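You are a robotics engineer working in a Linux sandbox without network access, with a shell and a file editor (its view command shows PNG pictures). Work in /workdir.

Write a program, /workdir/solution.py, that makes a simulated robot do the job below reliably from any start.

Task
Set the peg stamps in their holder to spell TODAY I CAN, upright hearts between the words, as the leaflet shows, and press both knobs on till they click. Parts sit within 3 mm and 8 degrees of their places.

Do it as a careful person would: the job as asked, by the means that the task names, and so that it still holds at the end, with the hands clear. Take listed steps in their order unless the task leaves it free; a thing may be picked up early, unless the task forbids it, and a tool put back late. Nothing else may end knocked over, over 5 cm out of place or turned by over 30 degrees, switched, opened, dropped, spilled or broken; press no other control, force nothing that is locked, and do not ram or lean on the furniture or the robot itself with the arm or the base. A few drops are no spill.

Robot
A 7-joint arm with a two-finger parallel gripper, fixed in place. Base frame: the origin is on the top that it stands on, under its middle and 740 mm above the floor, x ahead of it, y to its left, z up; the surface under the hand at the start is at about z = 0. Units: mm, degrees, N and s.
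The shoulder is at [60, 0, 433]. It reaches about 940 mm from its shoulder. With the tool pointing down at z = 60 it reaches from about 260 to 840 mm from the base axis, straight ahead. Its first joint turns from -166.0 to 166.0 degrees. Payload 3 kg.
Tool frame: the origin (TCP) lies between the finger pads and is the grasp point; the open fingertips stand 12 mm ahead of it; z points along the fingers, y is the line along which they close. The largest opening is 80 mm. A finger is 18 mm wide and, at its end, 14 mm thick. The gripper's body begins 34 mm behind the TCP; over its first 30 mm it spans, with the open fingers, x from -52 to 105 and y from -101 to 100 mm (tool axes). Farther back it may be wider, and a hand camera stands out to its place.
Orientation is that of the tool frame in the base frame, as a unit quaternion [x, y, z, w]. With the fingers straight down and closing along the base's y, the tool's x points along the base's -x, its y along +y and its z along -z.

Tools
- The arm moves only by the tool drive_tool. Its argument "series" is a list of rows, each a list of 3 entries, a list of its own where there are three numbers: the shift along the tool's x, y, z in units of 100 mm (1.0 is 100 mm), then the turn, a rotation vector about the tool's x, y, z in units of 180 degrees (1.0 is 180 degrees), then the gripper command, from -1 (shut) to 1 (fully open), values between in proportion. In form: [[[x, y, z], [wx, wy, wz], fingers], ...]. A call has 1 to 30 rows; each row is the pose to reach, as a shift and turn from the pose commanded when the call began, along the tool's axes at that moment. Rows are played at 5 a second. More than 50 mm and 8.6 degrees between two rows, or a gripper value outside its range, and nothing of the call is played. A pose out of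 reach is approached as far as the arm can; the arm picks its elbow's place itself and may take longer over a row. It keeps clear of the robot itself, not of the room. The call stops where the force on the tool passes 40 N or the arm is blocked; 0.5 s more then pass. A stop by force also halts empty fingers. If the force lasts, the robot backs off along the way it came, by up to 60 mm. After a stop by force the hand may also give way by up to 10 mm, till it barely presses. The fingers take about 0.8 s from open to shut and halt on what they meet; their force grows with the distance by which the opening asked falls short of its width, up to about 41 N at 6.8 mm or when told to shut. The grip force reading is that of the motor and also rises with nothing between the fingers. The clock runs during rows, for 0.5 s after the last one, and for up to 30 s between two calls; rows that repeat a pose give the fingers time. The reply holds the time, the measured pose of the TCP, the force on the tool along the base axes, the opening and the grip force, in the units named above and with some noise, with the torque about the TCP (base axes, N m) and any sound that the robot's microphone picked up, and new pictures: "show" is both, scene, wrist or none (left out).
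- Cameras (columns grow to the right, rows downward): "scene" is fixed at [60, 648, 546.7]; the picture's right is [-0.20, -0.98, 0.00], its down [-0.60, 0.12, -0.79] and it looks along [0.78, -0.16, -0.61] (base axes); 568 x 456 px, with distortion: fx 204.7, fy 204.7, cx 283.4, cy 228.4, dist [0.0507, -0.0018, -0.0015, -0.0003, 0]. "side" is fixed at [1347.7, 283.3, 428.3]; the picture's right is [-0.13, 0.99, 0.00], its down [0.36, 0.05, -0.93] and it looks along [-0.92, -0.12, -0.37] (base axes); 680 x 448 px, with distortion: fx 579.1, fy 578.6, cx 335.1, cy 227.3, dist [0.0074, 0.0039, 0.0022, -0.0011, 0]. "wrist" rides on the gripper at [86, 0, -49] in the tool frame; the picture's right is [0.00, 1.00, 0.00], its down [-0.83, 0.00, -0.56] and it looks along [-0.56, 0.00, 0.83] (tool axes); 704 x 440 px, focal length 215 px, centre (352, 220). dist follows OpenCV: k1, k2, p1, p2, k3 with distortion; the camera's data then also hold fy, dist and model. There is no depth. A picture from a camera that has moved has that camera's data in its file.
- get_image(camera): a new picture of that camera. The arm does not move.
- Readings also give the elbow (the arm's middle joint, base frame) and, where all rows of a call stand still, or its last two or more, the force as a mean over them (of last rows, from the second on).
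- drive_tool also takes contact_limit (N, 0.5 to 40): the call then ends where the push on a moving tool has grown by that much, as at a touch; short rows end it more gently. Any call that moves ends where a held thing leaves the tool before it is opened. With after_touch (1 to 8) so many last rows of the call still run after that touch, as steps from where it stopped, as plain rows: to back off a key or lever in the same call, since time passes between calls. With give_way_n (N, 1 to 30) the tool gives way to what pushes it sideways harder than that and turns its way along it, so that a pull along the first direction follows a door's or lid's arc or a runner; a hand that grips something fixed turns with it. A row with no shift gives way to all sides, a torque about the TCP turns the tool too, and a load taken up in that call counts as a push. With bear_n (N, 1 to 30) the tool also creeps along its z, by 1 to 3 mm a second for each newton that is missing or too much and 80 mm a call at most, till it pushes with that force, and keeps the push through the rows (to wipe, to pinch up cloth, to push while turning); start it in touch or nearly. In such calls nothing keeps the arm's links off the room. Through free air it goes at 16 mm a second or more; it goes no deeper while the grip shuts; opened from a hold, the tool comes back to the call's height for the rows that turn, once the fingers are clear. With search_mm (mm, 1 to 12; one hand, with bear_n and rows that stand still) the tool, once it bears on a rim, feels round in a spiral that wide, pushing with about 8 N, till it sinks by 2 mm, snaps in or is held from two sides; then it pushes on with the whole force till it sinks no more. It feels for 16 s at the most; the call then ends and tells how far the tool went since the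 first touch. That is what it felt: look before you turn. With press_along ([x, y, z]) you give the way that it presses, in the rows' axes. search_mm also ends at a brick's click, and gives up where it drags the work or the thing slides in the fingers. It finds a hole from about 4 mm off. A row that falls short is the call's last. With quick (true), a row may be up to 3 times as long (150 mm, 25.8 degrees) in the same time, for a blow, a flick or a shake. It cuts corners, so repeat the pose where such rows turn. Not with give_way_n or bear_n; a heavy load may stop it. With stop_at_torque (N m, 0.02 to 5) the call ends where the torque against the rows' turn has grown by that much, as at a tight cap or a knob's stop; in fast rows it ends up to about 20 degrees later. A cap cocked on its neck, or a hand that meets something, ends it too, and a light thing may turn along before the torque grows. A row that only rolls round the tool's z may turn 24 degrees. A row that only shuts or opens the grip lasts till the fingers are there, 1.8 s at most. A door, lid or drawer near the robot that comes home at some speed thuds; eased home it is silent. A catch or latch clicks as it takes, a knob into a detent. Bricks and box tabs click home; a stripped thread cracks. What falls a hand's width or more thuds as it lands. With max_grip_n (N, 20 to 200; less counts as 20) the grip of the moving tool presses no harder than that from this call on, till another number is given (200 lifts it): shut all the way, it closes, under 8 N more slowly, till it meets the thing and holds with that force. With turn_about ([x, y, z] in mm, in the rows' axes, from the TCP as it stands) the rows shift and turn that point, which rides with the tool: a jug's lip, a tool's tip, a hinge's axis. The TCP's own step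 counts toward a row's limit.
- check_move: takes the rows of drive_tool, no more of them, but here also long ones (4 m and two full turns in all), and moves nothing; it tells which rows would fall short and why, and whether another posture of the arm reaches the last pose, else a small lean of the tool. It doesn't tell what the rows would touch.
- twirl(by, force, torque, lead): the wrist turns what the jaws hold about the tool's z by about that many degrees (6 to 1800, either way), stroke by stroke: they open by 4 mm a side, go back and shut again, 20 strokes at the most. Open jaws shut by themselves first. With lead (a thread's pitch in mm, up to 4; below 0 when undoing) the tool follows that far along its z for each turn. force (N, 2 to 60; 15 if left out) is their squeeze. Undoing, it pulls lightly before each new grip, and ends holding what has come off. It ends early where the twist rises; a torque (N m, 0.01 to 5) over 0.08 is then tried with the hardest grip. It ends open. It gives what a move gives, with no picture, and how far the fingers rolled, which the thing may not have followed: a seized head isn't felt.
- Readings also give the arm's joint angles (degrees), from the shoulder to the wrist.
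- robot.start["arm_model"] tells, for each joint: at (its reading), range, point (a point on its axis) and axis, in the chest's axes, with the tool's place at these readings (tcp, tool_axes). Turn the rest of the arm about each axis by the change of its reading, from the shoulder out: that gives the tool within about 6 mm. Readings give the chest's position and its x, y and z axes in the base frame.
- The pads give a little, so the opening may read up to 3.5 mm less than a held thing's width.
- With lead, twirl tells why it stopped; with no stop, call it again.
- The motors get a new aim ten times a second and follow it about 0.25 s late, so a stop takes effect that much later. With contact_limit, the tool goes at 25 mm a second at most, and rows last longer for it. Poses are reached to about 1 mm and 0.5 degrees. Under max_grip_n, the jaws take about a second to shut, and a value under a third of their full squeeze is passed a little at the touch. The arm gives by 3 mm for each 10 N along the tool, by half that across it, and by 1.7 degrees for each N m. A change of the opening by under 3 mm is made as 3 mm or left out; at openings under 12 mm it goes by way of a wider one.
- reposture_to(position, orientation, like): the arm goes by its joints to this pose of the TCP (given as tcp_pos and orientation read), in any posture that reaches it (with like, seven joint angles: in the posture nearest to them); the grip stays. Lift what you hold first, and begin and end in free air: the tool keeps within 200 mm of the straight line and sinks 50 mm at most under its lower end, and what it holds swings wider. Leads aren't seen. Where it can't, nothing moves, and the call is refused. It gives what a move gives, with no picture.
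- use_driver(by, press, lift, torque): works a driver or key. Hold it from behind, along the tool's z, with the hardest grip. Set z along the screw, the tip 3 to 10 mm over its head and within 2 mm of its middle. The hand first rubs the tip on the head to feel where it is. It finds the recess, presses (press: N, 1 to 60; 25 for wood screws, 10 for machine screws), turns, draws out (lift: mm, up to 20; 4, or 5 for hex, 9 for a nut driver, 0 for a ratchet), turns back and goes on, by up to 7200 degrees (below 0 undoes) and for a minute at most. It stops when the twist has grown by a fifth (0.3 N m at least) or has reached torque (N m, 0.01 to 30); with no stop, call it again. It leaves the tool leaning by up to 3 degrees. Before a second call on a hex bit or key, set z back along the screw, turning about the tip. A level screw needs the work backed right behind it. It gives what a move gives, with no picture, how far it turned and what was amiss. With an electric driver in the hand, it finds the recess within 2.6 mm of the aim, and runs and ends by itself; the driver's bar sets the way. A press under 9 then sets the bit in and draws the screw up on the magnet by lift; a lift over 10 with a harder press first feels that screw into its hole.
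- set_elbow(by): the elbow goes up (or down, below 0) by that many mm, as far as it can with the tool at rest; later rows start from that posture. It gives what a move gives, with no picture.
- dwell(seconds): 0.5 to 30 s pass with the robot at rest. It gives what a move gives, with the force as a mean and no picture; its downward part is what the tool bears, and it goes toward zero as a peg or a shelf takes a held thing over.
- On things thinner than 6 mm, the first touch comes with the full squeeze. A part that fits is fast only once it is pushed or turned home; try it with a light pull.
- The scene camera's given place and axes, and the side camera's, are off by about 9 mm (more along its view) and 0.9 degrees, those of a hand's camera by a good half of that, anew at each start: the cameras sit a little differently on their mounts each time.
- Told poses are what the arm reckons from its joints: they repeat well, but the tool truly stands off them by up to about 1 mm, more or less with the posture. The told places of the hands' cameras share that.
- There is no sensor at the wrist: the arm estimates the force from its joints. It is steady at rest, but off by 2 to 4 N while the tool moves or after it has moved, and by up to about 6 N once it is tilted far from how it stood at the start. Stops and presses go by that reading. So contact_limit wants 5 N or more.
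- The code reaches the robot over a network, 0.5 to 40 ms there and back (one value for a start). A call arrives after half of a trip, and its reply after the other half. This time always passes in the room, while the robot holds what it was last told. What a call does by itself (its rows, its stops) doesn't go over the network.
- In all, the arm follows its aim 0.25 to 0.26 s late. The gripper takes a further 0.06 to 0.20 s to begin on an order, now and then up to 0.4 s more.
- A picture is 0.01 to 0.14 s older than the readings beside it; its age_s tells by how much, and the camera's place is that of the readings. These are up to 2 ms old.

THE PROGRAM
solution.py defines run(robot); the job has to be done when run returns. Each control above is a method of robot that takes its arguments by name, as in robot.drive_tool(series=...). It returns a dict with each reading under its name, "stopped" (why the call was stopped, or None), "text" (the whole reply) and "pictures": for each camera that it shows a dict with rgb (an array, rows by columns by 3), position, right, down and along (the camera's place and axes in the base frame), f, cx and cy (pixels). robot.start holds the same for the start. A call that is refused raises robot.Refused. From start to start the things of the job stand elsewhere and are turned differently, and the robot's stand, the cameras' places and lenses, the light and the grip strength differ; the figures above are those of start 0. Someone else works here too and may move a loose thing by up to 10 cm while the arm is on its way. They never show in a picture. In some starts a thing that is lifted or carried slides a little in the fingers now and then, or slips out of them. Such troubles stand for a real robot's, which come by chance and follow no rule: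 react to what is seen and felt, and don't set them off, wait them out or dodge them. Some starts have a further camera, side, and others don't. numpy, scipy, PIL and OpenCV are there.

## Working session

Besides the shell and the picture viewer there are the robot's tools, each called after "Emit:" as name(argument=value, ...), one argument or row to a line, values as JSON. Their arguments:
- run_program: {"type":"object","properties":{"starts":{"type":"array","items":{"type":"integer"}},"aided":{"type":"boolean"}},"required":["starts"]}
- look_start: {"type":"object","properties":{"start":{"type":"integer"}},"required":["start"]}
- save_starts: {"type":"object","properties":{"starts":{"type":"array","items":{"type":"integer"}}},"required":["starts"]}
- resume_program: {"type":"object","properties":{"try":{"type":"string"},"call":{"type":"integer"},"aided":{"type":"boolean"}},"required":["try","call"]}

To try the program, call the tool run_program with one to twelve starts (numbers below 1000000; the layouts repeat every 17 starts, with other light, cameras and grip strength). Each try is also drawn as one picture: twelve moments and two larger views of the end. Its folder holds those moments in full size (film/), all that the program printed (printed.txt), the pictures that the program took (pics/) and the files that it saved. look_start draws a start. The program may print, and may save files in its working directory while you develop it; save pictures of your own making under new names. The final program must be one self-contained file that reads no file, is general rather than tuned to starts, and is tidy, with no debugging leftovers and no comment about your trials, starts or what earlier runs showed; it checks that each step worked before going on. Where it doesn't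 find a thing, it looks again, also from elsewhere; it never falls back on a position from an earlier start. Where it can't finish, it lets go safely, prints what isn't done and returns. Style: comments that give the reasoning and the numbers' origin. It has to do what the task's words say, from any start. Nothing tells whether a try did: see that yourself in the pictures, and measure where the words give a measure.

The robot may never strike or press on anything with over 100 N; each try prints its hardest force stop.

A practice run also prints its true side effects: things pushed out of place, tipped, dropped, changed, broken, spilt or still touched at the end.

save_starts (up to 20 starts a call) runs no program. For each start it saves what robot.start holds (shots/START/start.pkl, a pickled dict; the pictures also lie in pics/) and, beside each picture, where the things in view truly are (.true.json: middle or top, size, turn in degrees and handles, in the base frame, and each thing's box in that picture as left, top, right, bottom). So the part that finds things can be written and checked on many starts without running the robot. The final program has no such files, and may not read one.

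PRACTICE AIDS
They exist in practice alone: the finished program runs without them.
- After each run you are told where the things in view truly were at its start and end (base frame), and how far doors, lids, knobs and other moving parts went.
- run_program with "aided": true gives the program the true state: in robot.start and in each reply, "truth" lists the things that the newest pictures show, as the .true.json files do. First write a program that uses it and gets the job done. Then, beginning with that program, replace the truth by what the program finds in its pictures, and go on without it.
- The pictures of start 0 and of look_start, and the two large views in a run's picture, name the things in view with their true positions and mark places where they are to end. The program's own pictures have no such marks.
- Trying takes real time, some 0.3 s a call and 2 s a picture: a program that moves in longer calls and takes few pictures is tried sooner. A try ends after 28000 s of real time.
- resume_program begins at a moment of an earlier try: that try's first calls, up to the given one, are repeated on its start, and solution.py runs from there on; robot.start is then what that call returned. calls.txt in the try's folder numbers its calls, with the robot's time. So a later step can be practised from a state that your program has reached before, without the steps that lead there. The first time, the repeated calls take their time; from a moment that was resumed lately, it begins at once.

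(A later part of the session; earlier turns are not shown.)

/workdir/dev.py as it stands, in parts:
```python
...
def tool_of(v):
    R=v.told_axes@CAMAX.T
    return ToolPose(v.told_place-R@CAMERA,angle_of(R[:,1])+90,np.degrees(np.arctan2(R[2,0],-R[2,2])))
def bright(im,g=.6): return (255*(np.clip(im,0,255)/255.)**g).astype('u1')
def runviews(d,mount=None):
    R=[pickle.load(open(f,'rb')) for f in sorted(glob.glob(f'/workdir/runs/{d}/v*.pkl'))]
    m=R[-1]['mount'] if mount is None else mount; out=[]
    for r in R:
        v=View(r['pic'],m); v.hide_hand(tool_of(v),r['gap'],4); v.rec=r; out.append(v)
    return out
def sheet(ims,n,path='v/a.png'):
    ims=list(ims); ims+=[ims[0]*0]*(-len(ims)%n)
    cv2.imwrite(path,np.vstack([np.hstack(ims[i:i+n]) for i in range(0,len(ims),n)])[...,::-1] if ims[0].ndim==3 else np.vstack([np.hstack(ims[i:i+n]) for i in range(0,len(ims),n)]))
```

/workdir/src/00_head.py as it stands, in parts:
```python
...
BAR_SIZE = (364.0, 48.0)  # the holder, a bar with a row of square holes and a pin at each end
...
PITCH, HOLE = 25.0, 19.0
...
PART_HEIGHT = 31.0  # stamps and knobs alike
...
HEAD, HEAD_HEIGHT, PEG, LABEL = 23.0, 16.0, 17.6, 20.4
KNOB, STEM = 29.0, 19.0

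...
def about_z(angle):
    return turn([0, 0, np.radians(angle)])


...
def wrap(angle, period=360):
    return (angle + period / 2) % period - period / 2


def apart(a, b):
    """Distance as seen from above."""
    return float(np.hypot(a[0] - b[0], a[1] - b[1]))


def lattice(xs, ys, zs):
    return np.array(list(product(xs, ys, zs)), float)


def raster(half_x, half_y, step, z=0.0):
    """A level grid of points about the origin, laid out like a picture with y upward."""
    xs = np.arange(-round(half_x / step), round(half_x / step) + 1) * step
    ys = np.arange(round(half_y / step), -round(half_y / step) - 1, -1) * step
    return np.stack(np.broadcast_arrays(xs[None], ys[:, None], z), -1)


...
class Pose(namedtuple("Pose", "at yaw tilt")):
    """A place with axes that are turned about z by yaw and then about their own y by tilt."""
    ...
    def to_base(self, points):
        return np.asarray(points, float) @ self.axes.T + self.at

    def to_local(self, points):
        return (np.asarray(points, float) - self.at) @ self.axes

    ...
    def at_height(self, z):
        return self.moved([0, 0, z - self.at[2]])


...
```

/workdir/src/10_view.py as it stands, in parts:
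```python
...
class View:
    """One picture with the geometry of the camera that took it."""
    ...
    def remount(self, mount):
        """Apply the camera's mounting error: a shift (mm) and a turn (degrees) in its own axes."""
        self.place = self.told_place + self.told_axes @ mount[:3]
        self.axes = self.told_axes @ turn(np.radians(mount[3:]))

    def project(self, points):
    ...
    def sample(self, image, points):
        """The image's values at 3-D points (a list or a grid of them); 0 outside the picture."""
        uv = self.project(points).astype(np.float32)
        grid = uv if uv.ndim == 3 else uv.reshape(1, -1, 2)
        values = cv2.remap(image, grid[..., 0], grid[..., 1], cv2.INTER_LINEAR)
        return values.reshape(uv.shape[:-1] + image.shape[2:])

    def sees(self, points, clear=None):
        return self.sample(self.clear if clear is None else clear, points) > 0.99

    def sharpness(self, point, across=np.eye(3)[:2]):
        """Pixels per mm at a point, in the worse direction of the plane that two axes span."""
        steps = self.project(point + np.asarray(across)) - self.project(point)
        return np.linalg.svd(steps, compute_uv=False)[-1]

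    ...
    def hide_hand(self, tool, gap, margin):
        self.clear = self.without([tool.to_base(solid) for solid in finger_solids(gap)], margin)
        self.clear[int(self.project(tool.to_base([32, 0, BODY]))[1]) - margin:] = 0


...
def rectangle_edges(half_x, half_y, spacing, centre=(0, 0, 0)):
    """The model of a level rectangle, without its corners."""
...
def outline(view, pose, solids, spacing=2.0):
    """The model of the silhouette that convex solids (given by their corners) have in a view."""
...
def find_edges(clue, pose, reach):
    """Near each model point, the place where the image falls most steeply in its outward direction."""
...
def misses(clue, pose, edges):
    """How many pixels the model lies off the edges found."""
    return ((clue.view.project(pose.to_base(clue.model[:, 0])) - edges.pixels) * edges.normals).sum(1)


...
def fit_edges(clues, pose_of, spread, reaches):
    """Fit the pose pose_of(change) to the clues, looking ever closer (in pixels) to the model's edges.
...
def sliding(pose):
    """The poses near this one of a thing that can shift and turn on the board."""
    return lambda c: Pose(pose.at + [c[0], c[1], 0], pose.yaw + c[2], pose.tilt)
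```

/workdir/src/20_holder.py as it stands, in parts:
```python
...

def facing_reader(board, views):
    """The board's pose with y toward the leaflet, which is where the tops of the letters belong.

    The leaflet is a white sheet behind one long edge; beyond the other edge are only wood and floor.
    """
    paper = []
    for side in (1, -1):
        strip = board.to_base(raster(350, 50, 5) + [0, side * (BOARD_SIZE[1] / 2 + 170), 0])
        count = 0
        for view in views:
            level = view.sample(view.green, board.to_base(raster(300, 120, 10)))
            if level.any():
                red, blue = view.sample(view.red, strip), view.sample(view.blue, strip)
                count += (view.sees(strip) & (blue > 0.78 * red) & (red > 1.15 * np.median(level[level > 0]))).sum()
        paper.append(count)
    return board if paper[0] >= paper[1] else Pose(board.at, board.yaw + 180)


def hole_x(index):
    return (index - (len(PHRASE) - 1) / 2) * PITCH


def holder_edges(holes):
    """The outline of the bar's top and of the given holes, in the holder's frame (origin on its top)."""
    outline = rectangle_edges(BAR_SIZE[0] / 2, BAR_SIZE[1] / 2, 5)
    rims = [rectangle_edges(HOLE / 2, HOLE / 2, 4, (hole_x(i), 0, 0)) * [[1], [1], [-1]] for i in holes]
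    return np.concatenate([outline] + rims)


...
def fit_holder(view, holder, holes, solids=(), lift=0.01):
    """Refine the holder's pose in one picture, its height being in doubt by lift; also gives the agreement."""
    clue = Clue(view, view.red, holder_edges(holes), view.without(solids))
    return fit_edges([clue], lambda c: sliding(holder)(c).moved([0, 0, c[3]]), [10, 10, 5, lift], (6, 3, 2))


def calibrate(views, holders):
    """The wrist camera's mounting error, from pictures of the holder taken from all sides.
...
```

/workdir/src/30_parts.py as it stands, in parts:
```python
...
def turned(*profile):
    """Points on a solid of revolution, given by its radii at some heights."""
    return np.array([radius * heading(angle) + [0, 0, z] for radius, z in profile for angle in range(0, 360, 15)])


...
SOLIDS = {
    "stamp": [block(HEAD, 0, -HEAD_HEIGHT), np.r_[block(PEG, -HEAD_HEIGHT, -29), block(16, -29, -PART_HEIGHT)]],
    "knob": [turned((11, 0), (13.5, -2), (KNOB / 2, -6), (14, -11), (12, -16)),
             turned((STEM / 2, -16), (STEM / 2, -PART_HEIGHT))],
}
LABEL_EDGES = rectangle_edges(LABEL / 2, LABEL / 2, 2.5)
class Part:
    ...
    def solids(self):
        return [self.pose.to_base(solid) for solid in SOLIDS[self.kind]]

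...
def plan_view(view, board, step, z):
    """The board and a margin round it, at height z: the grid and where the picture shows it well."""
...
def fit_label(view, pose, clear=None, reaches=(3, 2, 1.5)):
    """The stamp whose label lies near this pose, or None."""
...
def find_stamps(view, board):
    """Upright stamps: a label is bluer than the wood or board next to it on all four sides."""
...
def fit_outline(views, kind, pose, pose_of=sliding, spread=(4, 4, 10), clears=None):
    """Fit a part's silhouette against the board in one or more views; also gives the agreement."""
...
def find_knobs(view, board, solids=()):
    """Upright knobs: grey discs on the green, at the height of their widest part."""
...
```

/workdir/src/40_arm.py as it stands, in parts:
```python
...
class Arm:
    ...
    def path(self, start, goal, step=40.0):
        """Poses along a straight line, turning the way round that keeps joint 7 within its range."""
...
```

```bash
cd /workdir && python3 - <<'E'
s=open('src/20_holder.py').read()
s=s.replace('''def facing_reader(''','''def white_balance(views, board):
    """Gains for red, green and blue that give the board its colour as seen next to neutral grey."""
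    grid = board.to_base(raster(350, 130, 10))
    colour = np.median(np.concatenate([view.sample(view.rgb, grid)[view.sees(grid)] for view in views]), axis=0)
    return np.array([0.74, 1, 0.88]) * colour[1] / colour


def facing_reader(''')
open('src/20_holder.py','w').write(s)
s=open('dev.py').read()
i=s.index('def runviews'); j=s.index('def sheet')
s=s[:i]+'''def runviews(d,mount=None,sel=None):
    F=sorted(glob.glob(f'/workdir/runs/{d}/v*.pkl'))
    R=[pickle.load(open(f,'rb')) for f in F]
    m=mount
    if m is None: m=np.load(f'/workdir/runs/{d}/mount.npy') if os.path.exists(f'/workdir/runs/{d}/mount.npy') else R[-1]['mount']
    g=R[-1].get('gains')
    if g is None: g=white_balance([View(r['pic']) for r in R[:2]],Pose(*R[-1]['board']))
    out=[]
    for i,r in enumerate(R):
        if sel is not None and i not in sel: out.append(None); continue
        v=View(r['pic'],m,g); v.hide_hand(tool_of(v),r['gap'],4); v.rec=r; out.append(v)
    return out
def tname(t):
    n=t['name']
    return 'knob' if 'knob' in n else '*' if 'heart' in n else n.split()[1].upper() if n.startswith('letter') else None
'''+s[j:]
open('dev.py','w').write(s)
E
cat > t7.py <<'E'
from dev import *
import time
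P=[]
for d in ('006_start3','006_start5','006_start9','006_start16','007_start5'):
    V=runviews(d); board=Pose(*V[-1].rec['board']); H=Pose(*V[-1].rec['holder'])
    if d[:3]=='007': V=V[:15]
    T={}
    for v in V:
        for t in v.rec['truth'] or []:
            if tname(t): T[(tname(t),tuple(t['centre']))]=t
    T=list(T.values()); print(d,len(T))
    for i,v in enumerate(V):
        t0=time.time(); S=find_stamps(v,board); t1=time.time()
        K=find_knobs(v,board,[H.to_base(lattice([-184,184],[-26,26],[0,-16]))]+[s for p in S for s in p.solids()]); t2=time.time()
        out=[]
        for p in S+K:
            t=min(T,key=lambda t:apart(t['centre'],p.pose.at)); e=apart(t['centre'],p.pose.at)
            dy=wrap(p.letter_yaw-t['yaw'],180 if p.name in 'ION' else 360) if p.kind=='stamp' else 0
            bad=e>4 or tname(t)!=p.name or abs(dy)>5
            out.append('%s%s %.1f/%.0f s%.1f'%('!!' if bad else '',p.name,e,dy,p.sharpness))
            if not bad and p.kind=='stamp': P.append((p.name,p.sharpness,v.sample(v.green,Pose(p.pose.at,p.letter_yaw).to_base(GLYPH_GRID))))
        g,sh=plan_view(v,board,5,37)
        miss=[tname(t) for t in T if not any(apart(t['centre'],p.pose.at)<5 for p in S+K) and sh.ravel()[np.argmin(np.linalg.norm(g.reshape(-1,3)[:,:2]-t['centre'][:2],axis=1))] and v.sees(Pose(t['centre'][:2]+[37],t['yaw']).to_base(raster(12,12,6))).all()]
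        print(' ',i,'%.1f %.1f'%(t1-t0,t2-t1),', '.join(out),'| miss',miss)
pickle.dump(P,open('patches.pkl','wb'))
E
python3 t7.py
```

```text
006_start3 16
  0 0.7 0.2 * 2.6/-1 s0.6, knob 1.4/0 s0.6, knob 0.8/0 s0.7 | miss []
  1 0.6 0.1 * 2.5/-0 s1.1, D 2.2/-0 s1.1, knob 0.9/0 s1.3, knob 1.3/0 s1.3 | miss []
  2 0.6 0.2 T 3.0/-0 s0.7, * 3.4/-0 s0.5, knob 2.1/0 s0.6, knob 1.4/0 s0.6 | miss []
  3 0.6 0.1 knob 2.6/0 s1.5, knob 1.7/0 s0.7 | miss []
  4 0.6 0.2  | miss []
  5 0.6 0.2 knob 1.2/0 s1.5, knob 1.9/0 s1.0 | miss []
  6 0.5 0.2 N 0.7/0 s1.5, T 1.1/0 s1.8, E 1.6/1 s1.5, I 0.7/1 s1.0, A 1.1/1 s0.9, R 0.3/1 s0.9 | miss []
  7 0.5 0.2 E 0.9/-0 s1.8, A 0.7/0 s1.8, * 1.4/1 s1.5, I 1.2/-0 s1.2, N 0.7/-1 s0.7, R 0.4/1 s0.7, T 0.5/-0 s1.0 | miss []
  8 0.5 0.2 C 0.5/0 s1.4, O 1.3/0 s1.6, A 1.5/0 s1.3, Y 0.4/0 s1.2, D 0.9/-0 s1.3, * 1.5/1 s1.2, B 1.1/0 s1.0, knob 2.3/0 s1.6 | miss []
  9 0.5 0.2 Y 0.6/1 s1.6, * 0.9/0 s1.4, B 0.4/0 s1.8, D 0.8/0 s1.4, O 1.0/0 s1.0, C 0.4/0 s1.2, knob 1.7/0 s1.0 | miss []
006_start5 16
  0 0.6 0.1 D 0.4/-1 s0.9, knob 1.4/0 s1.4, knob 1.0/0 s1.3 | miss []
  1 0.6 0.1 * 1.2/-2 s0.6, D 0.3/-1 s0.6, knob 0.9/0 s0.7, knob 1.1/0 s0.7 | miss []
  2 0.6 0.1 T 2.3/-0 s0.7, knob 1.4/0 s0.6, knob 1.2/0 s0.6 | miss []
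  3 0.6 0.7 knob 1.7/0 s0.8, knob 1.7/0 s1.4 | miss []
  4 0.6 0.1 C 0.3/-1 s0.7, O 0.8/-1 s0.6 | miss []
  5 0.6 0.7 knob 1.3/0 s1.6, knob 1.6/0 s1.1 | miss []
  6 0.5 0.0 C 0.8/-0 s1.4, Y 0.9/-0 s1.4, O 0.8/-1 s1.3, * 0.4/-1 s1.0, A 0.5/-1 s0.9, B 0.4/-1 s0.9 | miss []
  7 0.6 0.0 * 0.7/-0 s1.3, Y 0.5/-1 s2.0, C 0.7/0 s1.2, B 0.1/-0 s2.0, D 1.2/-0 s1.6, A 1.1/-0 s0.8, O 1.3/-0 s0.8 | miss []
  8 0.5 0.1 R 1.6/-1 s0.9, T 0.7/-0 s1.6, E 0.5/-0 s1.4, N 1.4/-0 s1.3, I 1.1/-0 s1.0, A 0.9/-1 s0.9 | miss []
  9 0.6 0.1 E 0.4/-1 s2.1, I 1.1/-0 s1.2, A 0.6/-1 s1.8, T 0.8/0 s1.3, N 1.1/-2 s0.8, R 1.6/-0 s0.8 | miss []
006_start9 16
  0 0.7 0.1 knob 0.4/0 s0.6, knob 0.5/0 s0.6 | miss []
  1 0.6 0.1 * 1.1/-1 s1.3, D 0.7/-0 s1.3, knob 1.0/0 s1.5, knob 0.4/0 s1.5 | miss []
  2 0.7 0.1 D 0.2/-2 s0.5, knob 1.0/0 s0.6, knob 0.7/0 s0.6 | miss ['*']
  3 0.8 0.2 knob 0.7/0 s1.5, knob 0.5/0 s0.7 | miss []
  4 0.9 0.1  | miss []
  5 0.9 0.2 knob 0.9/0 s1.9, knob 1.1/0 s1.2 | miss []
  6 0.6 0.0 E 1.0/-0 s1.4, N 1.0/-0 s1.5, T 1.1/-0 s1.7, I 1.3/0 s1.0, R 1.4/-1 s0.9, A 1.7/-0 s0.8 | miss []
  7 0.8 0.1 E 0.5/-0 s2.2, I 1.6/-0 s1.4, A 1.2/-0 s2.1, T 1.5/-1 s1.2, R 2.0/-0 s0.8, N 1.9/-1 s0.8 | miss []
  8 0.6 0.0 C 0.2/-1 s1.5, D 0.8/-1 s1.6, O 0.3/-1 s1.5, A 0.9/0 s1.0, Y 0.6/-0 s1.1, B 0.8/-1 s0.8, * 0.3/0 s0.9 | miss []
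  9 0.6 0.1 D 1.1/-0 s1.8, Y 0.7/-0 s2.2, C 0.6/-1 s1.3, B 0.9/-1 s2.1, * 0.7/-0 s1.2, A 1.2/0 s0.8, O 0.5/-0 s0.8 | miss []
006_start16 16
  0 0.8 0.1 * 1.0/-0 s1.2, D 1.3/-1 s1.2, knob 1.0/0 s1.4, knob 0.9/0 s1.4 | miss []
  1 0.9 0.2 * 0.5/-2 s0.6, D 1.1/0 s0.6, knob 0.5/0 s0.7, knob 0.6/0 s0.7 | miss []
  2 0.8 0.2 knob 1.0/0 s0.6, knob 0.7/0 s0.5 | miss []
  3 0.8 0.3 knob 1.2/0 s0.9, knob 0.6/0 s1.8 | miss []
  4 0.8 0.1  | miss []
  5 0.8 1.0 knob 1.3/0 s1.4 | miss []
  6 0.6 0.0 C 0.8/-0 s1.8, O 0.8/-1 s1.5, Y 1.2/-1 s1.5, A 1.3/0 s1.0, B 1.3/0 s0.9, * 0.6/-1 s1.0 | miss []
  7 0.7 0.1 Y 0.4/-1 s1.5, B 0.6/-0 s1.5, D 0.4/-1 s1.3, * 0.1/-1 s1.0, C 0.4/-0 s0.9, O 0.6/-0 s0.7, A 0.8/-0 s0.8, knob 0.7/0 s1.1 | miss []
  8 0.6 0.2 E 0.6/-0 s1.5, I 0.1/-0 s1.2, R 1.1/-1 s1.2, A 0.6/-1 s0.9 | miss []
  9 0.6 0.2 E 0.3/-0 s1.6, A 0.3/-1 s1.9, * 0.5/-0 s1.3, T 0.9/-1 s1.3, N 1.0/0 s1.0, knob 0.8/0 s1.0 | miss []
007_start5 16
  0 0.7 0.1 D 0.5/-1 s0.9, knob 1.4/0 s1.4, knob 1.1/0 s1.3 | miss []
  1 0.7 0.1 D 0.4/-1 s0.6, * 1.2/0 s0.6, knob 0.9/0 s0.7, knob 1.0/0 s0.7 | miss []
  2 0.6 0.1 T 2.3/-1 s0.7, knob 0.9/0 s0.6, knob 1.3/0 s0.6 | miss []
  3 0.6 0.8 knob 1.3/0 s0.8, knob 1.4/0 s1.4 | miss []
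  4 0.7 0.2 C 0.1/-0 s0.7, O 0.6/-1 s0.6 | miss []
  5 0.6 0.6 knob 1.3/0 s1.6, knob 1.7/0 s1.1 | miss []
  6 0.4 0.0 C 0.8/-0 s1.4, Y 0.9/-0 s1.4, O 1.0/-1 s1.3, A 0.8/-0 s0.9, * 0.7/0 s1.0, B 0.5/-1 s0.9 | miss []
  7 0.6 0.0 Y 0.5/-0 s2.0, * 0.7/-0 s1.3, C 0.8/-0 s1.2, D 1.2/-0 s1.6, B 0.1/-1 s2.0, A 1.0/-0 s0.8, O 1.2/-0 s0.8 | miss []
  8 0.5 0.1 T 0.7/0 s1.6, E 0.6/-0 s1.4, N 1.3/-0 s1.3, R 1.4/-0 s0.9, I 1.0/-2 s1.0, A 0.8/-0 s0.9 | miss []
  9 0.5 0.1 E 0.3/-1 s2.1, A 0.5/-0 s1.8, I 0.9/-0 s1.2, T 0.7/0 s1.3, N 1.0/-2 s0.8, R 1.3/-0 s0.8 | miss []
  10 0.6 0.0  | miss []
  11 0.6 0.1 R 2.0/-0 s1.7, N 1.4/-0 s2.3, E 1.4/1 s0.7, T 1.3/-0 s1.3, * 1.0/0 s0.7, I 1.8/-0 s1.0, knob 0.2/0 s0.8 | miss []
  12 0.6 0.1 N 1.2/-0 s2.8, R 1.9/-0 s1.8, I 1.9/-0 s1.0, T 1.1/-0 s1.4 | miss []
  13 0.5 0.1 N 1.3/-0 s3.3 | miss []
  14 0.5 0.1 N 1.3/-0 s3.3 | miss []
```

```bash
cd /workdir && cat > t8.py <<'E'
from dev import *
import dev
KV=[]
for d in ('006_start3','006_start5','006_start9','006_start16','007_start5'):
    V=runviews(d); board=Pose(*V[-1].rec['board']); H=Pose(*V[-1].rec['holder'])
    if d[:3]=='007': V=V[:15]
    T={}
    for v in V:
        for t in v.rec['truth'] or []:
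            if tname(t): T[(tname(t),tuple(t['centre']))]=t
    T=list(T.values())
    A=[];b=[];zs=[]
    for t in T:
        P=Pose(t['centre'][:2]+[37],t['yaw'])
        if tname(t)=='knob':
            vs=[v for v in V if v.sharpness(P.at)>.9 and v.sees(P.to_base(lattice([-15,15],[-15,15],[0,-31]))).all()]
            KV.append((P,vs)); continue
        for v in V:
            if v.sharpness(P.at)<.6: continue
            p=fit_label(v,P,reaches=(5,3,2))
            if p:
                r=(P.at-v.place); r=r[:2]/-r[2]; e=(p.pose.at-P.at)[:2]
                A+=[[1,0,r[0]],[0,1,r[1]]]; b+=list(e)
                if p.sharpness>1.3:
                    q,_=fit_edges([Clue(v,v.blue,LABEL_EDGES,v.clear)],lambda c:Pose(p.pose.at+c[:3],p.pose.yaw+c[3]),[30,30,30,5],(1.5,1.5))
                    zs.append((v.place[2]-37)/(v.place[2]-q.at[2])*LABEL)
    x,res,*_=np.linalg.lstsq(np.array(A),np.array(b),rcond=None); print(d,x.round(2),np.sqrt(res/len(b)).round(2),'label',np.mean(zs).round(2),np.std(zs).round(2))
E
python3 t8.py
```

```text
006_start3 [ 0.45 -0.21  0.63] [0.95] label 20.61 0.18
006_start5 [-0.67  0.17  0.53] [0.38] label 20.31 0.1
006_start9 [0.36 0.36 0.69] [0.45] label 20.43 0.15
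006_start16 [ 0.41 -0.06  0.44] [0.7] label 20.44 0.14
007_start5 [-0.75  0.21  0.54] [0.33] label 20.28 0.08
```

```bash
cd /workdir && cat > t8.py <<'E'
from dev import *
for d in ('006_start3','006_start5','006_start9','006_start16'):
    V=runviews(d); board=Pose(*V[-1].rec['board']); H=Pose(*V[-1].rec['holder']).at_height(22)
    print(d,[ (v.focal,v.centre,v.dist) for v in V[:1]])
    T={}
    for v in V:
        for t in v.rec['truth'] or []:
            if tname(t): T[(tname(t),tuple(t['centre']))]=t
    T=[t for t in T.values() if tname(t)!='knob']
    obs=[]
    for j,t in enumerate(T):
        P=Pose(t['centre'][:2]+[37],t['yaw'])
        for i,v in enumerate(V):
            if v.sharpness(P.at)<.6: continue
            p=fit_label(v,P,reaches=(5,3,2))
            if p: obs.append((i,j,v.project(p.pose.at)))
    m0=np.load(f'runs/{d}/mount.npy'); f0=V[0].focal.copy()
    he=holder_edges(range(11)); clues=[Clue(v,v.red,he,v.clear) for v in V[2:6]]
    H=fit_holder(V[3],H,range(11))[0]
    found=[find_edges(c,H,2) for c in clues]
    for mode in ('h','hf','hfk','hs','hsf'):
        def setc(c):
            for v in V:
                v.remount(c[:6]); v.focal=f0*(1+c[9]/100*('f' in mode)); v.dist=[c[10]/100*('k' in mode),0,0,0,0]
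        def e1(c): return np.concatenate([misses(cl,sliding(H)(c[6:9]).at_height(21.5),e)*e.weights for cl,e in zip(clues,found)])
        def e2(c): return np.concatenate([V[i].project(np.r_[T[j]['centre'][:2],37]+np.r_[c[11:13],0])-uv for i,j,uv in obs])
        def err(c):
            setc(c); return np.r_[e1(c),e2(c)*('s' in mode),.01*c]
        c=least_squares(err,np.r_[m0,np.zeros(7)],loss='cauchy',f_scale=.5).x; setc(c)
        r=e2(c).reshape(-1,2)
        print(' ',mode,c.round(2),'holder rms',np.sqrt(np.mean(np.minimum(e1(c)**2,1))).round(3),'stamps px',np.sqrt((r**2).mean()).round(2))
    for i in range(10): print('   view',i,np.mean([r[k] for k,o in enumerate(obs) if o[0]==i] or [[0,0]],0).round(1),end='')
    print()
E
python3 t8.py
```

```text
006_start3 [(array([214.9, 214.9]), array([351.5, 219.5]), None)]
  h [-1.5  -1.64 -2.24  0.77  0.35 -0.17  0.05  0.08 -0.01  0.    0.    0.
  0.  ] holder rms 0.259 stamps px 1.48
  hf [-1.5  -1.61 -2.15  0.78  0.35 -0.17  0.05  0.08 -0.01 -0.06  0.    0.
  0.  ] holder rms 0.258 stamps px 1.48
  hfk [-1.55 -1.68 -2.11  0.75  0.37 -0.18  0.05  0.08  0.   -0.01 -0.14  0.
  0.  ] holder rms 0.258 stamps px 1.58
  hs [-0.9  -1.68 -2.24  0.75  0.13  0.07 -0.01  0.09 -0.31 -0.   -0.    0.35
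 -0.02] holder rms 0.266 stamps px 0.73
  hsf [-0.89 -1.7  -2.32  0.74  0.13  0.07 -0.01  0.09 -0.31  0.06 -0.    0.36
 -0.02] holder rms 0.266 stamps px 0.72
   view 0 [-0.4 -0. ]   view 1 [0.3 0.4]   view 2 [-1.9  0.4]   view 3 [0. 0.]   view 4 [0. 0.]   view 5 [0. 0.]   view 6 [-0.1 -0.2]   view 7 [0.1 0.1]   view 8 [ 0.1 -0.4]   view 9 [-0.6  0.2]
006_start5 [(array([214.9, 214.9]), array([351.5, 219.5]), None)]
  h [-0.52  2.82  1.75 -0.36 -0.45 -0.54 -0.16 -0.09 -0.01  0.    0.    0.
  0.  ] holder rms 0.243 stamps px 0.83
  hf [-0.48  2.95  2.38 -0.31 -0.47 -0.54 -0.15 -0.09 -0.01 -0.41  0.    0.
  0.  ] holder rms 0.242 stamps px 0.83
  hfk [-0.5   2.93  2.49 -0.32 -0.46 -0.54 -0.15 -0.09 -0.01 -0.44 -0.05  0.
  0.  ] holder rms 0.242 stamps px 0.83
  hs [-0.78  2.77  1.73 -0.37 -0.35 -0.64 -0.18 -0.09  0.12  0.    0.   -0.65
  0.22] holder rms 0.247 stamps px 0.32
  hsf [-0.77  2.85  2.11 -0.34 -0.36 -0.64 -0.17 -0.09  0.12 -0.25  0.   -0.64
  0.19] holder rms 0.246 stamps px 0.32
   view 0 [0.1 0.4]   view 1 [ 0.2 -0.1]   view 2 [ 0.2 -0.3]   view 3 [0. 0.]   view 4 [0.1 0.3]   view 5 [0. 0.]   view 6 [-0.2  0. ]   view 7 [-0.1 -0.1]   view 8 [-0.1 -0.1]   view 9 [ 0.2 -0.2]
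006_start9 [(array([214.9, 214.9]), array([351.5, 219.5]), None)]
  h [-1.87 -6.71  3.21 -0.09 -0.72  0.17  0.25  0.01 -0.08  0.    0.    0.
  0.  ] holder rms 0.24 stamps px 0.84
  hf [-1.88 -6.67  3.34 -0.07 -0.71  0.17  0.25  0.01 -0.08 -0.09  0.    0.
  0.  ] holder rms 0.24 stamps px 0.85
  hfk [-1.89 -6.7   3.33 -0.08 -0.71  0.17  0.25  0.01 -0.07 -0.06 -0.03  0.
  0.  ] holder rms 0.24 stamps px 0.86
  hs [-1.96 -6.72  3.24 -0.09 -0.68  0.13  0.25  0.01 -0.03 -0.    0.    0.52
  0.21] holder rms 0.241 stamps px 0.57
  hsf [-1.96 -6.76  3.09 -0.1  -0.68  0.13  0.25  0.01 -0.03  0.1   0.    0.51
  0.21] holder rms 0.241 stamps px 0.56
   view 0 [0.3 0.4]   view 1 [-0.3  0.2]   view 2 [0.7 0. ]   view 3 [0. 0.]   view 4 [0. 0.]   view 5 [-0.4 -0.7]   view 6 [-0.4 -0.3]   view 7 [-0.1 -1. ]   view 8 [-0.  0.]   view 9 [0.1 0.1]
006_start16 [(array([214.9, 214.9]), array([351.5, 219.5]), None)]
  h [-7.64  8.16  3.63  0.11 -0.22  0.67 -0.41  0.37  0.12  0.    0.    0.
  0.  ] holder rms 0.277 stamps px 0.91
  hf [-7.61  8.3   4.31  0.16 -0.24  0.68 -0.42  0.36  0.11 -0.45  0.    0.
  0.  ] holder rms 0.277 stamps px 0.99
  hfk [-7.61  8.26  4.31  0.15 -0.24  0.68 -0.42  0.36  0.11 -0.42 -0.05  0.
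  0.  ] holder rms 0.276 stamps px 1.01
  hs [-7.79  8.07  3.64  0.07 -0.16  0.6  -0.41  0.4   0.21 -0.    0.    0.32
  0.  ] holder rms 0.277 stamps px 0.73
  hsf [-7.78  8.11  3.8   0.09 -0.16  0.6  -0.41  0.39  0.21 -0.1  -0.    0.32
  0.01] holder rms 0.277 stamps px 0.75
   view 0 [-0.3  0.5]   view 1 [0.7 0.4]   view 2 [0.6 0.1]   view 3 [0. 0.]   view 4 [0. 0.]   view 5 [0. 0.]   view 6 [ 0.4 -0.8]   view 7 [-0.  -0.2]   view 8 [-0.4 -0.6]   view 9 [0.6 0.9]
```

```bash
cd /workdir && python3 - <<'E'
s=open('src/20_holder.py').read()
s=s.replace('''    outline = rectangle_edges(BAR_SIZE[0] / 2, BAR_SIZE[1] / 2, 5)
    rims = [rectangle_edges(HOLE / 2, HOLE / 2, 4, (hole_x(i), 0, 0)) * [[1], [1], [-1]] for i in holes]
    return np.concatenate([outline] + rims)''','''    z = -0.5  # the edges are broken, so they show a little below the top
    rims = [rectangle_edges(HOLE / 2, HOLE / 2, 4, (hole_x(i), 0, z)) * [[1], [1], [-1]] for i in holes]
    return np.concatenate([rectangle_edges(BAR_SIZE[0] / 2, BAR_SIZE[1] / 2, 5, (0, 0, z))] + rims)''')
open('src/20_holder.py','w').write(s)
E
cat > t9.py <<'E'
from dev import *
from scipy.optimize import minimize
for d in ('006_start3','006_start5','006_start9','006_start16','007_start5'):
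    V=runviews(d,sel=range(6)); H=Pose(*V[5].rec['holder']) if V[5].rec['holder'] else None
    R=pickle.load(open(f'runs/{d}/v009.pkl','rb')); H=Pose(*R['holder']).at_height(22)
    close=V[2:6]
    m,h,sh=calibrate(close,[fit_holder(v,H,range(11),lift=2)[0] for v in close]); np.save(f'runs/{d}/mount.npy',m); print(m.round(2))
# collect knob edges
G=[]
for d in ('006_start3','006_start9','006_start16','007_start5'):
    V=runviews(d); T={}
    for v in V[:10]:
        for t in v.rec['truth'] or []:
            if tname(t)=='knob': T[tuple(t['centre'])]=t
    for c in T:
        P=Pose([c[0],c[1],37],0)
        vs=[v for v in (V[:10]+V[42:44]) if v.sharpness(P.at)>.8 and v.sees(P.to_base(lattice([-15,15],[-15,15],[0,-31]))).all()]
        P,sh=fit_outline(vs,'knob',P); print(d,c,P.at.round(1),len(vs),round(sh,2))
        for v in vs:
            Q,sh=fit_outline([v],'knob',P)
            cl=Clue(v,v.unlike_board,outline(v,Q,SOLIDS['knob'],1.0),v.clear); e=find_edges(cl,Q,3)
            G.append((v,P,e.pixels[e.weights>.5]))
def solids(p): return [turned((p[0],0),(p[1],-1.5),(p[2],-4),(p[3],-8),(p[4],-12),(p[5],p[7])),turned((p[6],p[7]),(p[6],-31))]
def err(p):
    S=solids(p); out=[]
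    for k,(v,P,px) in enumerate(G):
        hs=[cv2.convexHull(v.project(P.to_base(s)).astype('f4')) for s in S]
        out+=[max(cv2.pointPolygonTest(h,q.tolist(),True) for h in hs) for q in px]
    return np.array(out)
p0=np.array([11,13,14.2,14.5,13.8,12,9.5,-16.])
r=least_squares(lambda p:np.r_[err(p),.3*(p-p0)],p0,loss='cauchy',f_scale=.7,diff_step=3e-3); print(r.x.round(2),np.median(abs(err(p0))),np.median(abs(err(r.x))))
E
python3 t9.py
```

```text
[-1.48 -1.57 -2.22  0.79  0.35 -0.17]
[-0.51  2.85  1.75 -0.35 -0.45 -0.54]
[-1.86 -6.68  3.21 -0.08 -0.72  0.18]
[-7.65  8.3   3.65  0.16 -0.22  0.67]
[-0.7   2.84  1.75 -0.33 -0.4  -0.55]
006_start3 (474.0, 204.0, 22.0) [473.5 205.6  37. ] 4 0.45
006_start3 (567.0, 304.0, 22.0) [567.4 304.9  37. ] 2 0.9
006_start9 (431.0, -354.0, 22.0) [ 430.8 -353.9   37. ] 3 0.8
006_start9 (551.0, -357.0, 22.0) [ 551.6 -357.4   37. ] 1 1.0
006_start16 (595.0, -258.0, 22.0) [ 595.7 -258.    37. ] 1 0.88
006_start16 (506.0, -177.0, 22.0) [ 506.6 -176.6   37. ] 4 0.68
007_start5 (545.0, 311.0, 22.0) [544.8 312.   37. ] 4 0.8
007_start5 (434.0, 308.0, 22.0) [433.9 308.9  37. ] 1 0.8
[  9.8   13.22  14.32  14.38  13.89  13.39   9.96 -14.99] 0.427959540565481 0.3465648761559792
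```

```bash
cd /workdir && python3 - <<'E'
s=open('src/30_parts.py').read()
s=s.replace('''turned((11, 0), (13.5, -2), (KNOB / 2, -6), (14, -11), (12, -16)),
             turned((STEM / 2, -16), (STEM / 2, -PART_HEIGHT))]''','''turned((10, 0), (13.2, -1.5), (14.3, -4), (14.4, -8), (13.4, -15)),
             turned((STEM / 2, -15), (STEM / 2, -PART_HEIGHT))]''')
s+='''def fit_held(view, kind, pose):
    """The pose of a part between the pads, which let it slide and tip in their own plane only."""
    def sliding_in_pads(base):
        return lambda c: Pose(base.at + about_z(base.yaw) @ c[:3], base.yaw, base.tilt + c[3])

    for reaches in ((7, 4), (2, 1.5)):
        edges = outline(view, pose, SOLIDS[kind], 1.5)
        if kind == "stamp":  # wood is redder than the board, the holder and the fingers
            clues = [Clue(view, view.red - view.blue, edges[edges[:, 0, 2] < -8], view.clear),
                     Clue(view, view.blue, LABEL_EDGES, np.ones_like(view.clear))]
        else:  # a knob is darker than the board and the holder
            clues = [Clue(view, -view.green, edges, view.clear)]
        pose, share = fit_edges(clues, sliding_in_pads(pose), [4, 1, 4, 12], reaches)
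    return pose, share


'''
open('src/30_parts.py','w').write(s)
s=open('src/00_head.py').read()
s=s.replace('KNOB, STEM = 29.0, 19.0','KNOB, STEM = 29.0, 19.8')
open('src/00_head.py','w').write(s)
E
cat > t10.py <<'E'
from dev import *
V=runviews('007_start5'); ims=[]
def over(v,pose,kind,S=5,h=50):
    u=v.project(pose.to_base([0,0,-12])).round().astype(int); x0,y0=u[0]-h,u[1]-h
    im=cv2.warpAffine(bright(v.rgb*(.7+.3*v.clear[...,None]),.5),np.array([[S,0,-x0*S],[0,S,-y0*S]],float),(2*h*S,2*h*S),flags=cv2.INTER_CUBIC)
    m=outline(v,pose,SOLIDS[kind],1.5)[:,0]
    if kind=='stamp': m=np.r_[m,LABEL_EDGES[:,0]]
    for a in (v.project(pose.to_base(m))-[x0,y0])*S: cv2.circle(im,tuple(int(round(k)) for k in a),1,(255,255,0),-1)
    return im
rng=np.random.default_rng(0)
for kind,idx,dz in (('stamp',(14,15,16,17,24,25,26,27,35,36,37,38),2.9),('knob',(45,46,47,48,49),4.4)):
    for i in idx:
        v=V[i]; t=tool_of(v); P=Pose(t.at+[0,0,dz],t.yaw)
        Q,sh=fit_held(v,kind,P); ok=[]
        for k in range(10):
            d=rng.normal(size=3)*[2,2,6]
            R,s2=fit_held(v,kind,Pose(P.to_base([d[0],0,d[1]]),P.yaw,d[2])); ok.append((np.linalg.norm(R.to_base([0,0,-31])-Q.to_base([0,0,-31]))<.7,s2))
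        print(i,kind,'top',P.to_local(Q.at).round(2),'foot',(P.to_local(Q.to_base([0,0,-31]))+[0,0,31]).round(2),round(Q.tilt,1),round(sh,2),'conv',sum(o[0] for o in ok),[round(float(o[1]),2) for o in ok if not o[0]])
        if i in (15,17,38,46,47,49): ims.append(over(v,Q,kind))
sheet(ims,3)
E
python3 t10.py
```

```text
14 stamp top [-2.69 -0.12 -0.66] foot [-3.02 -0.12 -0.65] 0.6 0.87 conv 10 []
15 stamp top [-2.07 -0.14 -0.49] foot [-1.63 -0.14 -0.49] -0.8 0.86 conv 7 [0.75, 0.75, 0.31]
16 stamp top [-1.98 -0.08 -0.49] foot [-1.51 -0.08 -0.49] -0.9 0.81 conv 10 []
17 stamp top [ 0.19 -0.25  1.41] foot [-0.96 -0.25  1.43] 2.1 0.76 conv 1 [0.77, 0.81, 0.81, 0.81, 0.78, 0.83, 0.81, 0.77, 0.61]
24 stamp top [-0.94 -0.01  0.92] foot [-1.84 -0.01  0.94] 1.7 0.92 conv 8 [0.48, 0.49]
25 stamp top [-1.23 -0.14  0.35] foot [-0.95 -0.14  0.35] -0.5 1.0 conv 7 [0.78, 0.53, 0.53]
26 stamp top [-1.91 -0.16 -0.04] foot [-1.84 -0.16 -0.04] -0.1 0.9 conv 8 [0.32, 0.29]
27 stamp top [-2.29 -0.18 -0.25] foot [-2.33 -0.18 -0.25] 0.1 0.89 conv 5 [0.56, 0.28, 0.52, 0.49, 0.5]
35 stamp top [-1.73 -0.1  -0.42] foot [-1.27 -0.1  -0.41] -0.8 0.86 conv 6 [0.73, 0.73, 0.71, 0.59]
36 stamp top [-1.72 -0.09 -0.48] foot [-1.21 -0.09 -0.47] -0.9 0.84 conv 8 [0.39, 0.71]
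37 stamp top [-1.54 -0.07 -0.42] foot [-0.83 -0.07 -0.41] -1.3 0.66 conv 8 [0.37, 0.4]
38 stamp top [-1.7  -0.1  -0.36] foot [-1.47 -0.1  -0.36] -0.4 0.55 conv 1 [0.51, 0.45, 0.48, 0.54, 0.52, 0.52, 0.51, 0.54, 0.51]
45 knob top [ 2.49 -0.01  0.69] foot [-0.05 -0.01  0.8 ] 4.7 0.63 conv 3 [0.15, 0.69, 0.7, 0.69, 0.7, 0.7, 0.69]
46 knob top [-0.37 -0.07  0.55] foot [ 0.47 -0.07  0.56] -1.6 0.96 conv 7 [0.63, 0.64, 0.35]
47 knob top [ 2.69 -0.03  0.65] foot [-0.06 -0.03  0.77] 5.1 0.75 conv 8 [0.37, 0.52]
48 knob top [ 0.2  -0.11  0.77] foot [ 0.53 -0.11  0.77] -0.6 0.94 conv 8 [0.16, 0.3]
49 knob top [ 0.03 -0.12  0.82] foot [ 0.7  -0.12  0.83] -1.2 0.94 conv 5 [0.92, 0.92, 0.92, 0.92, 0.42]
```

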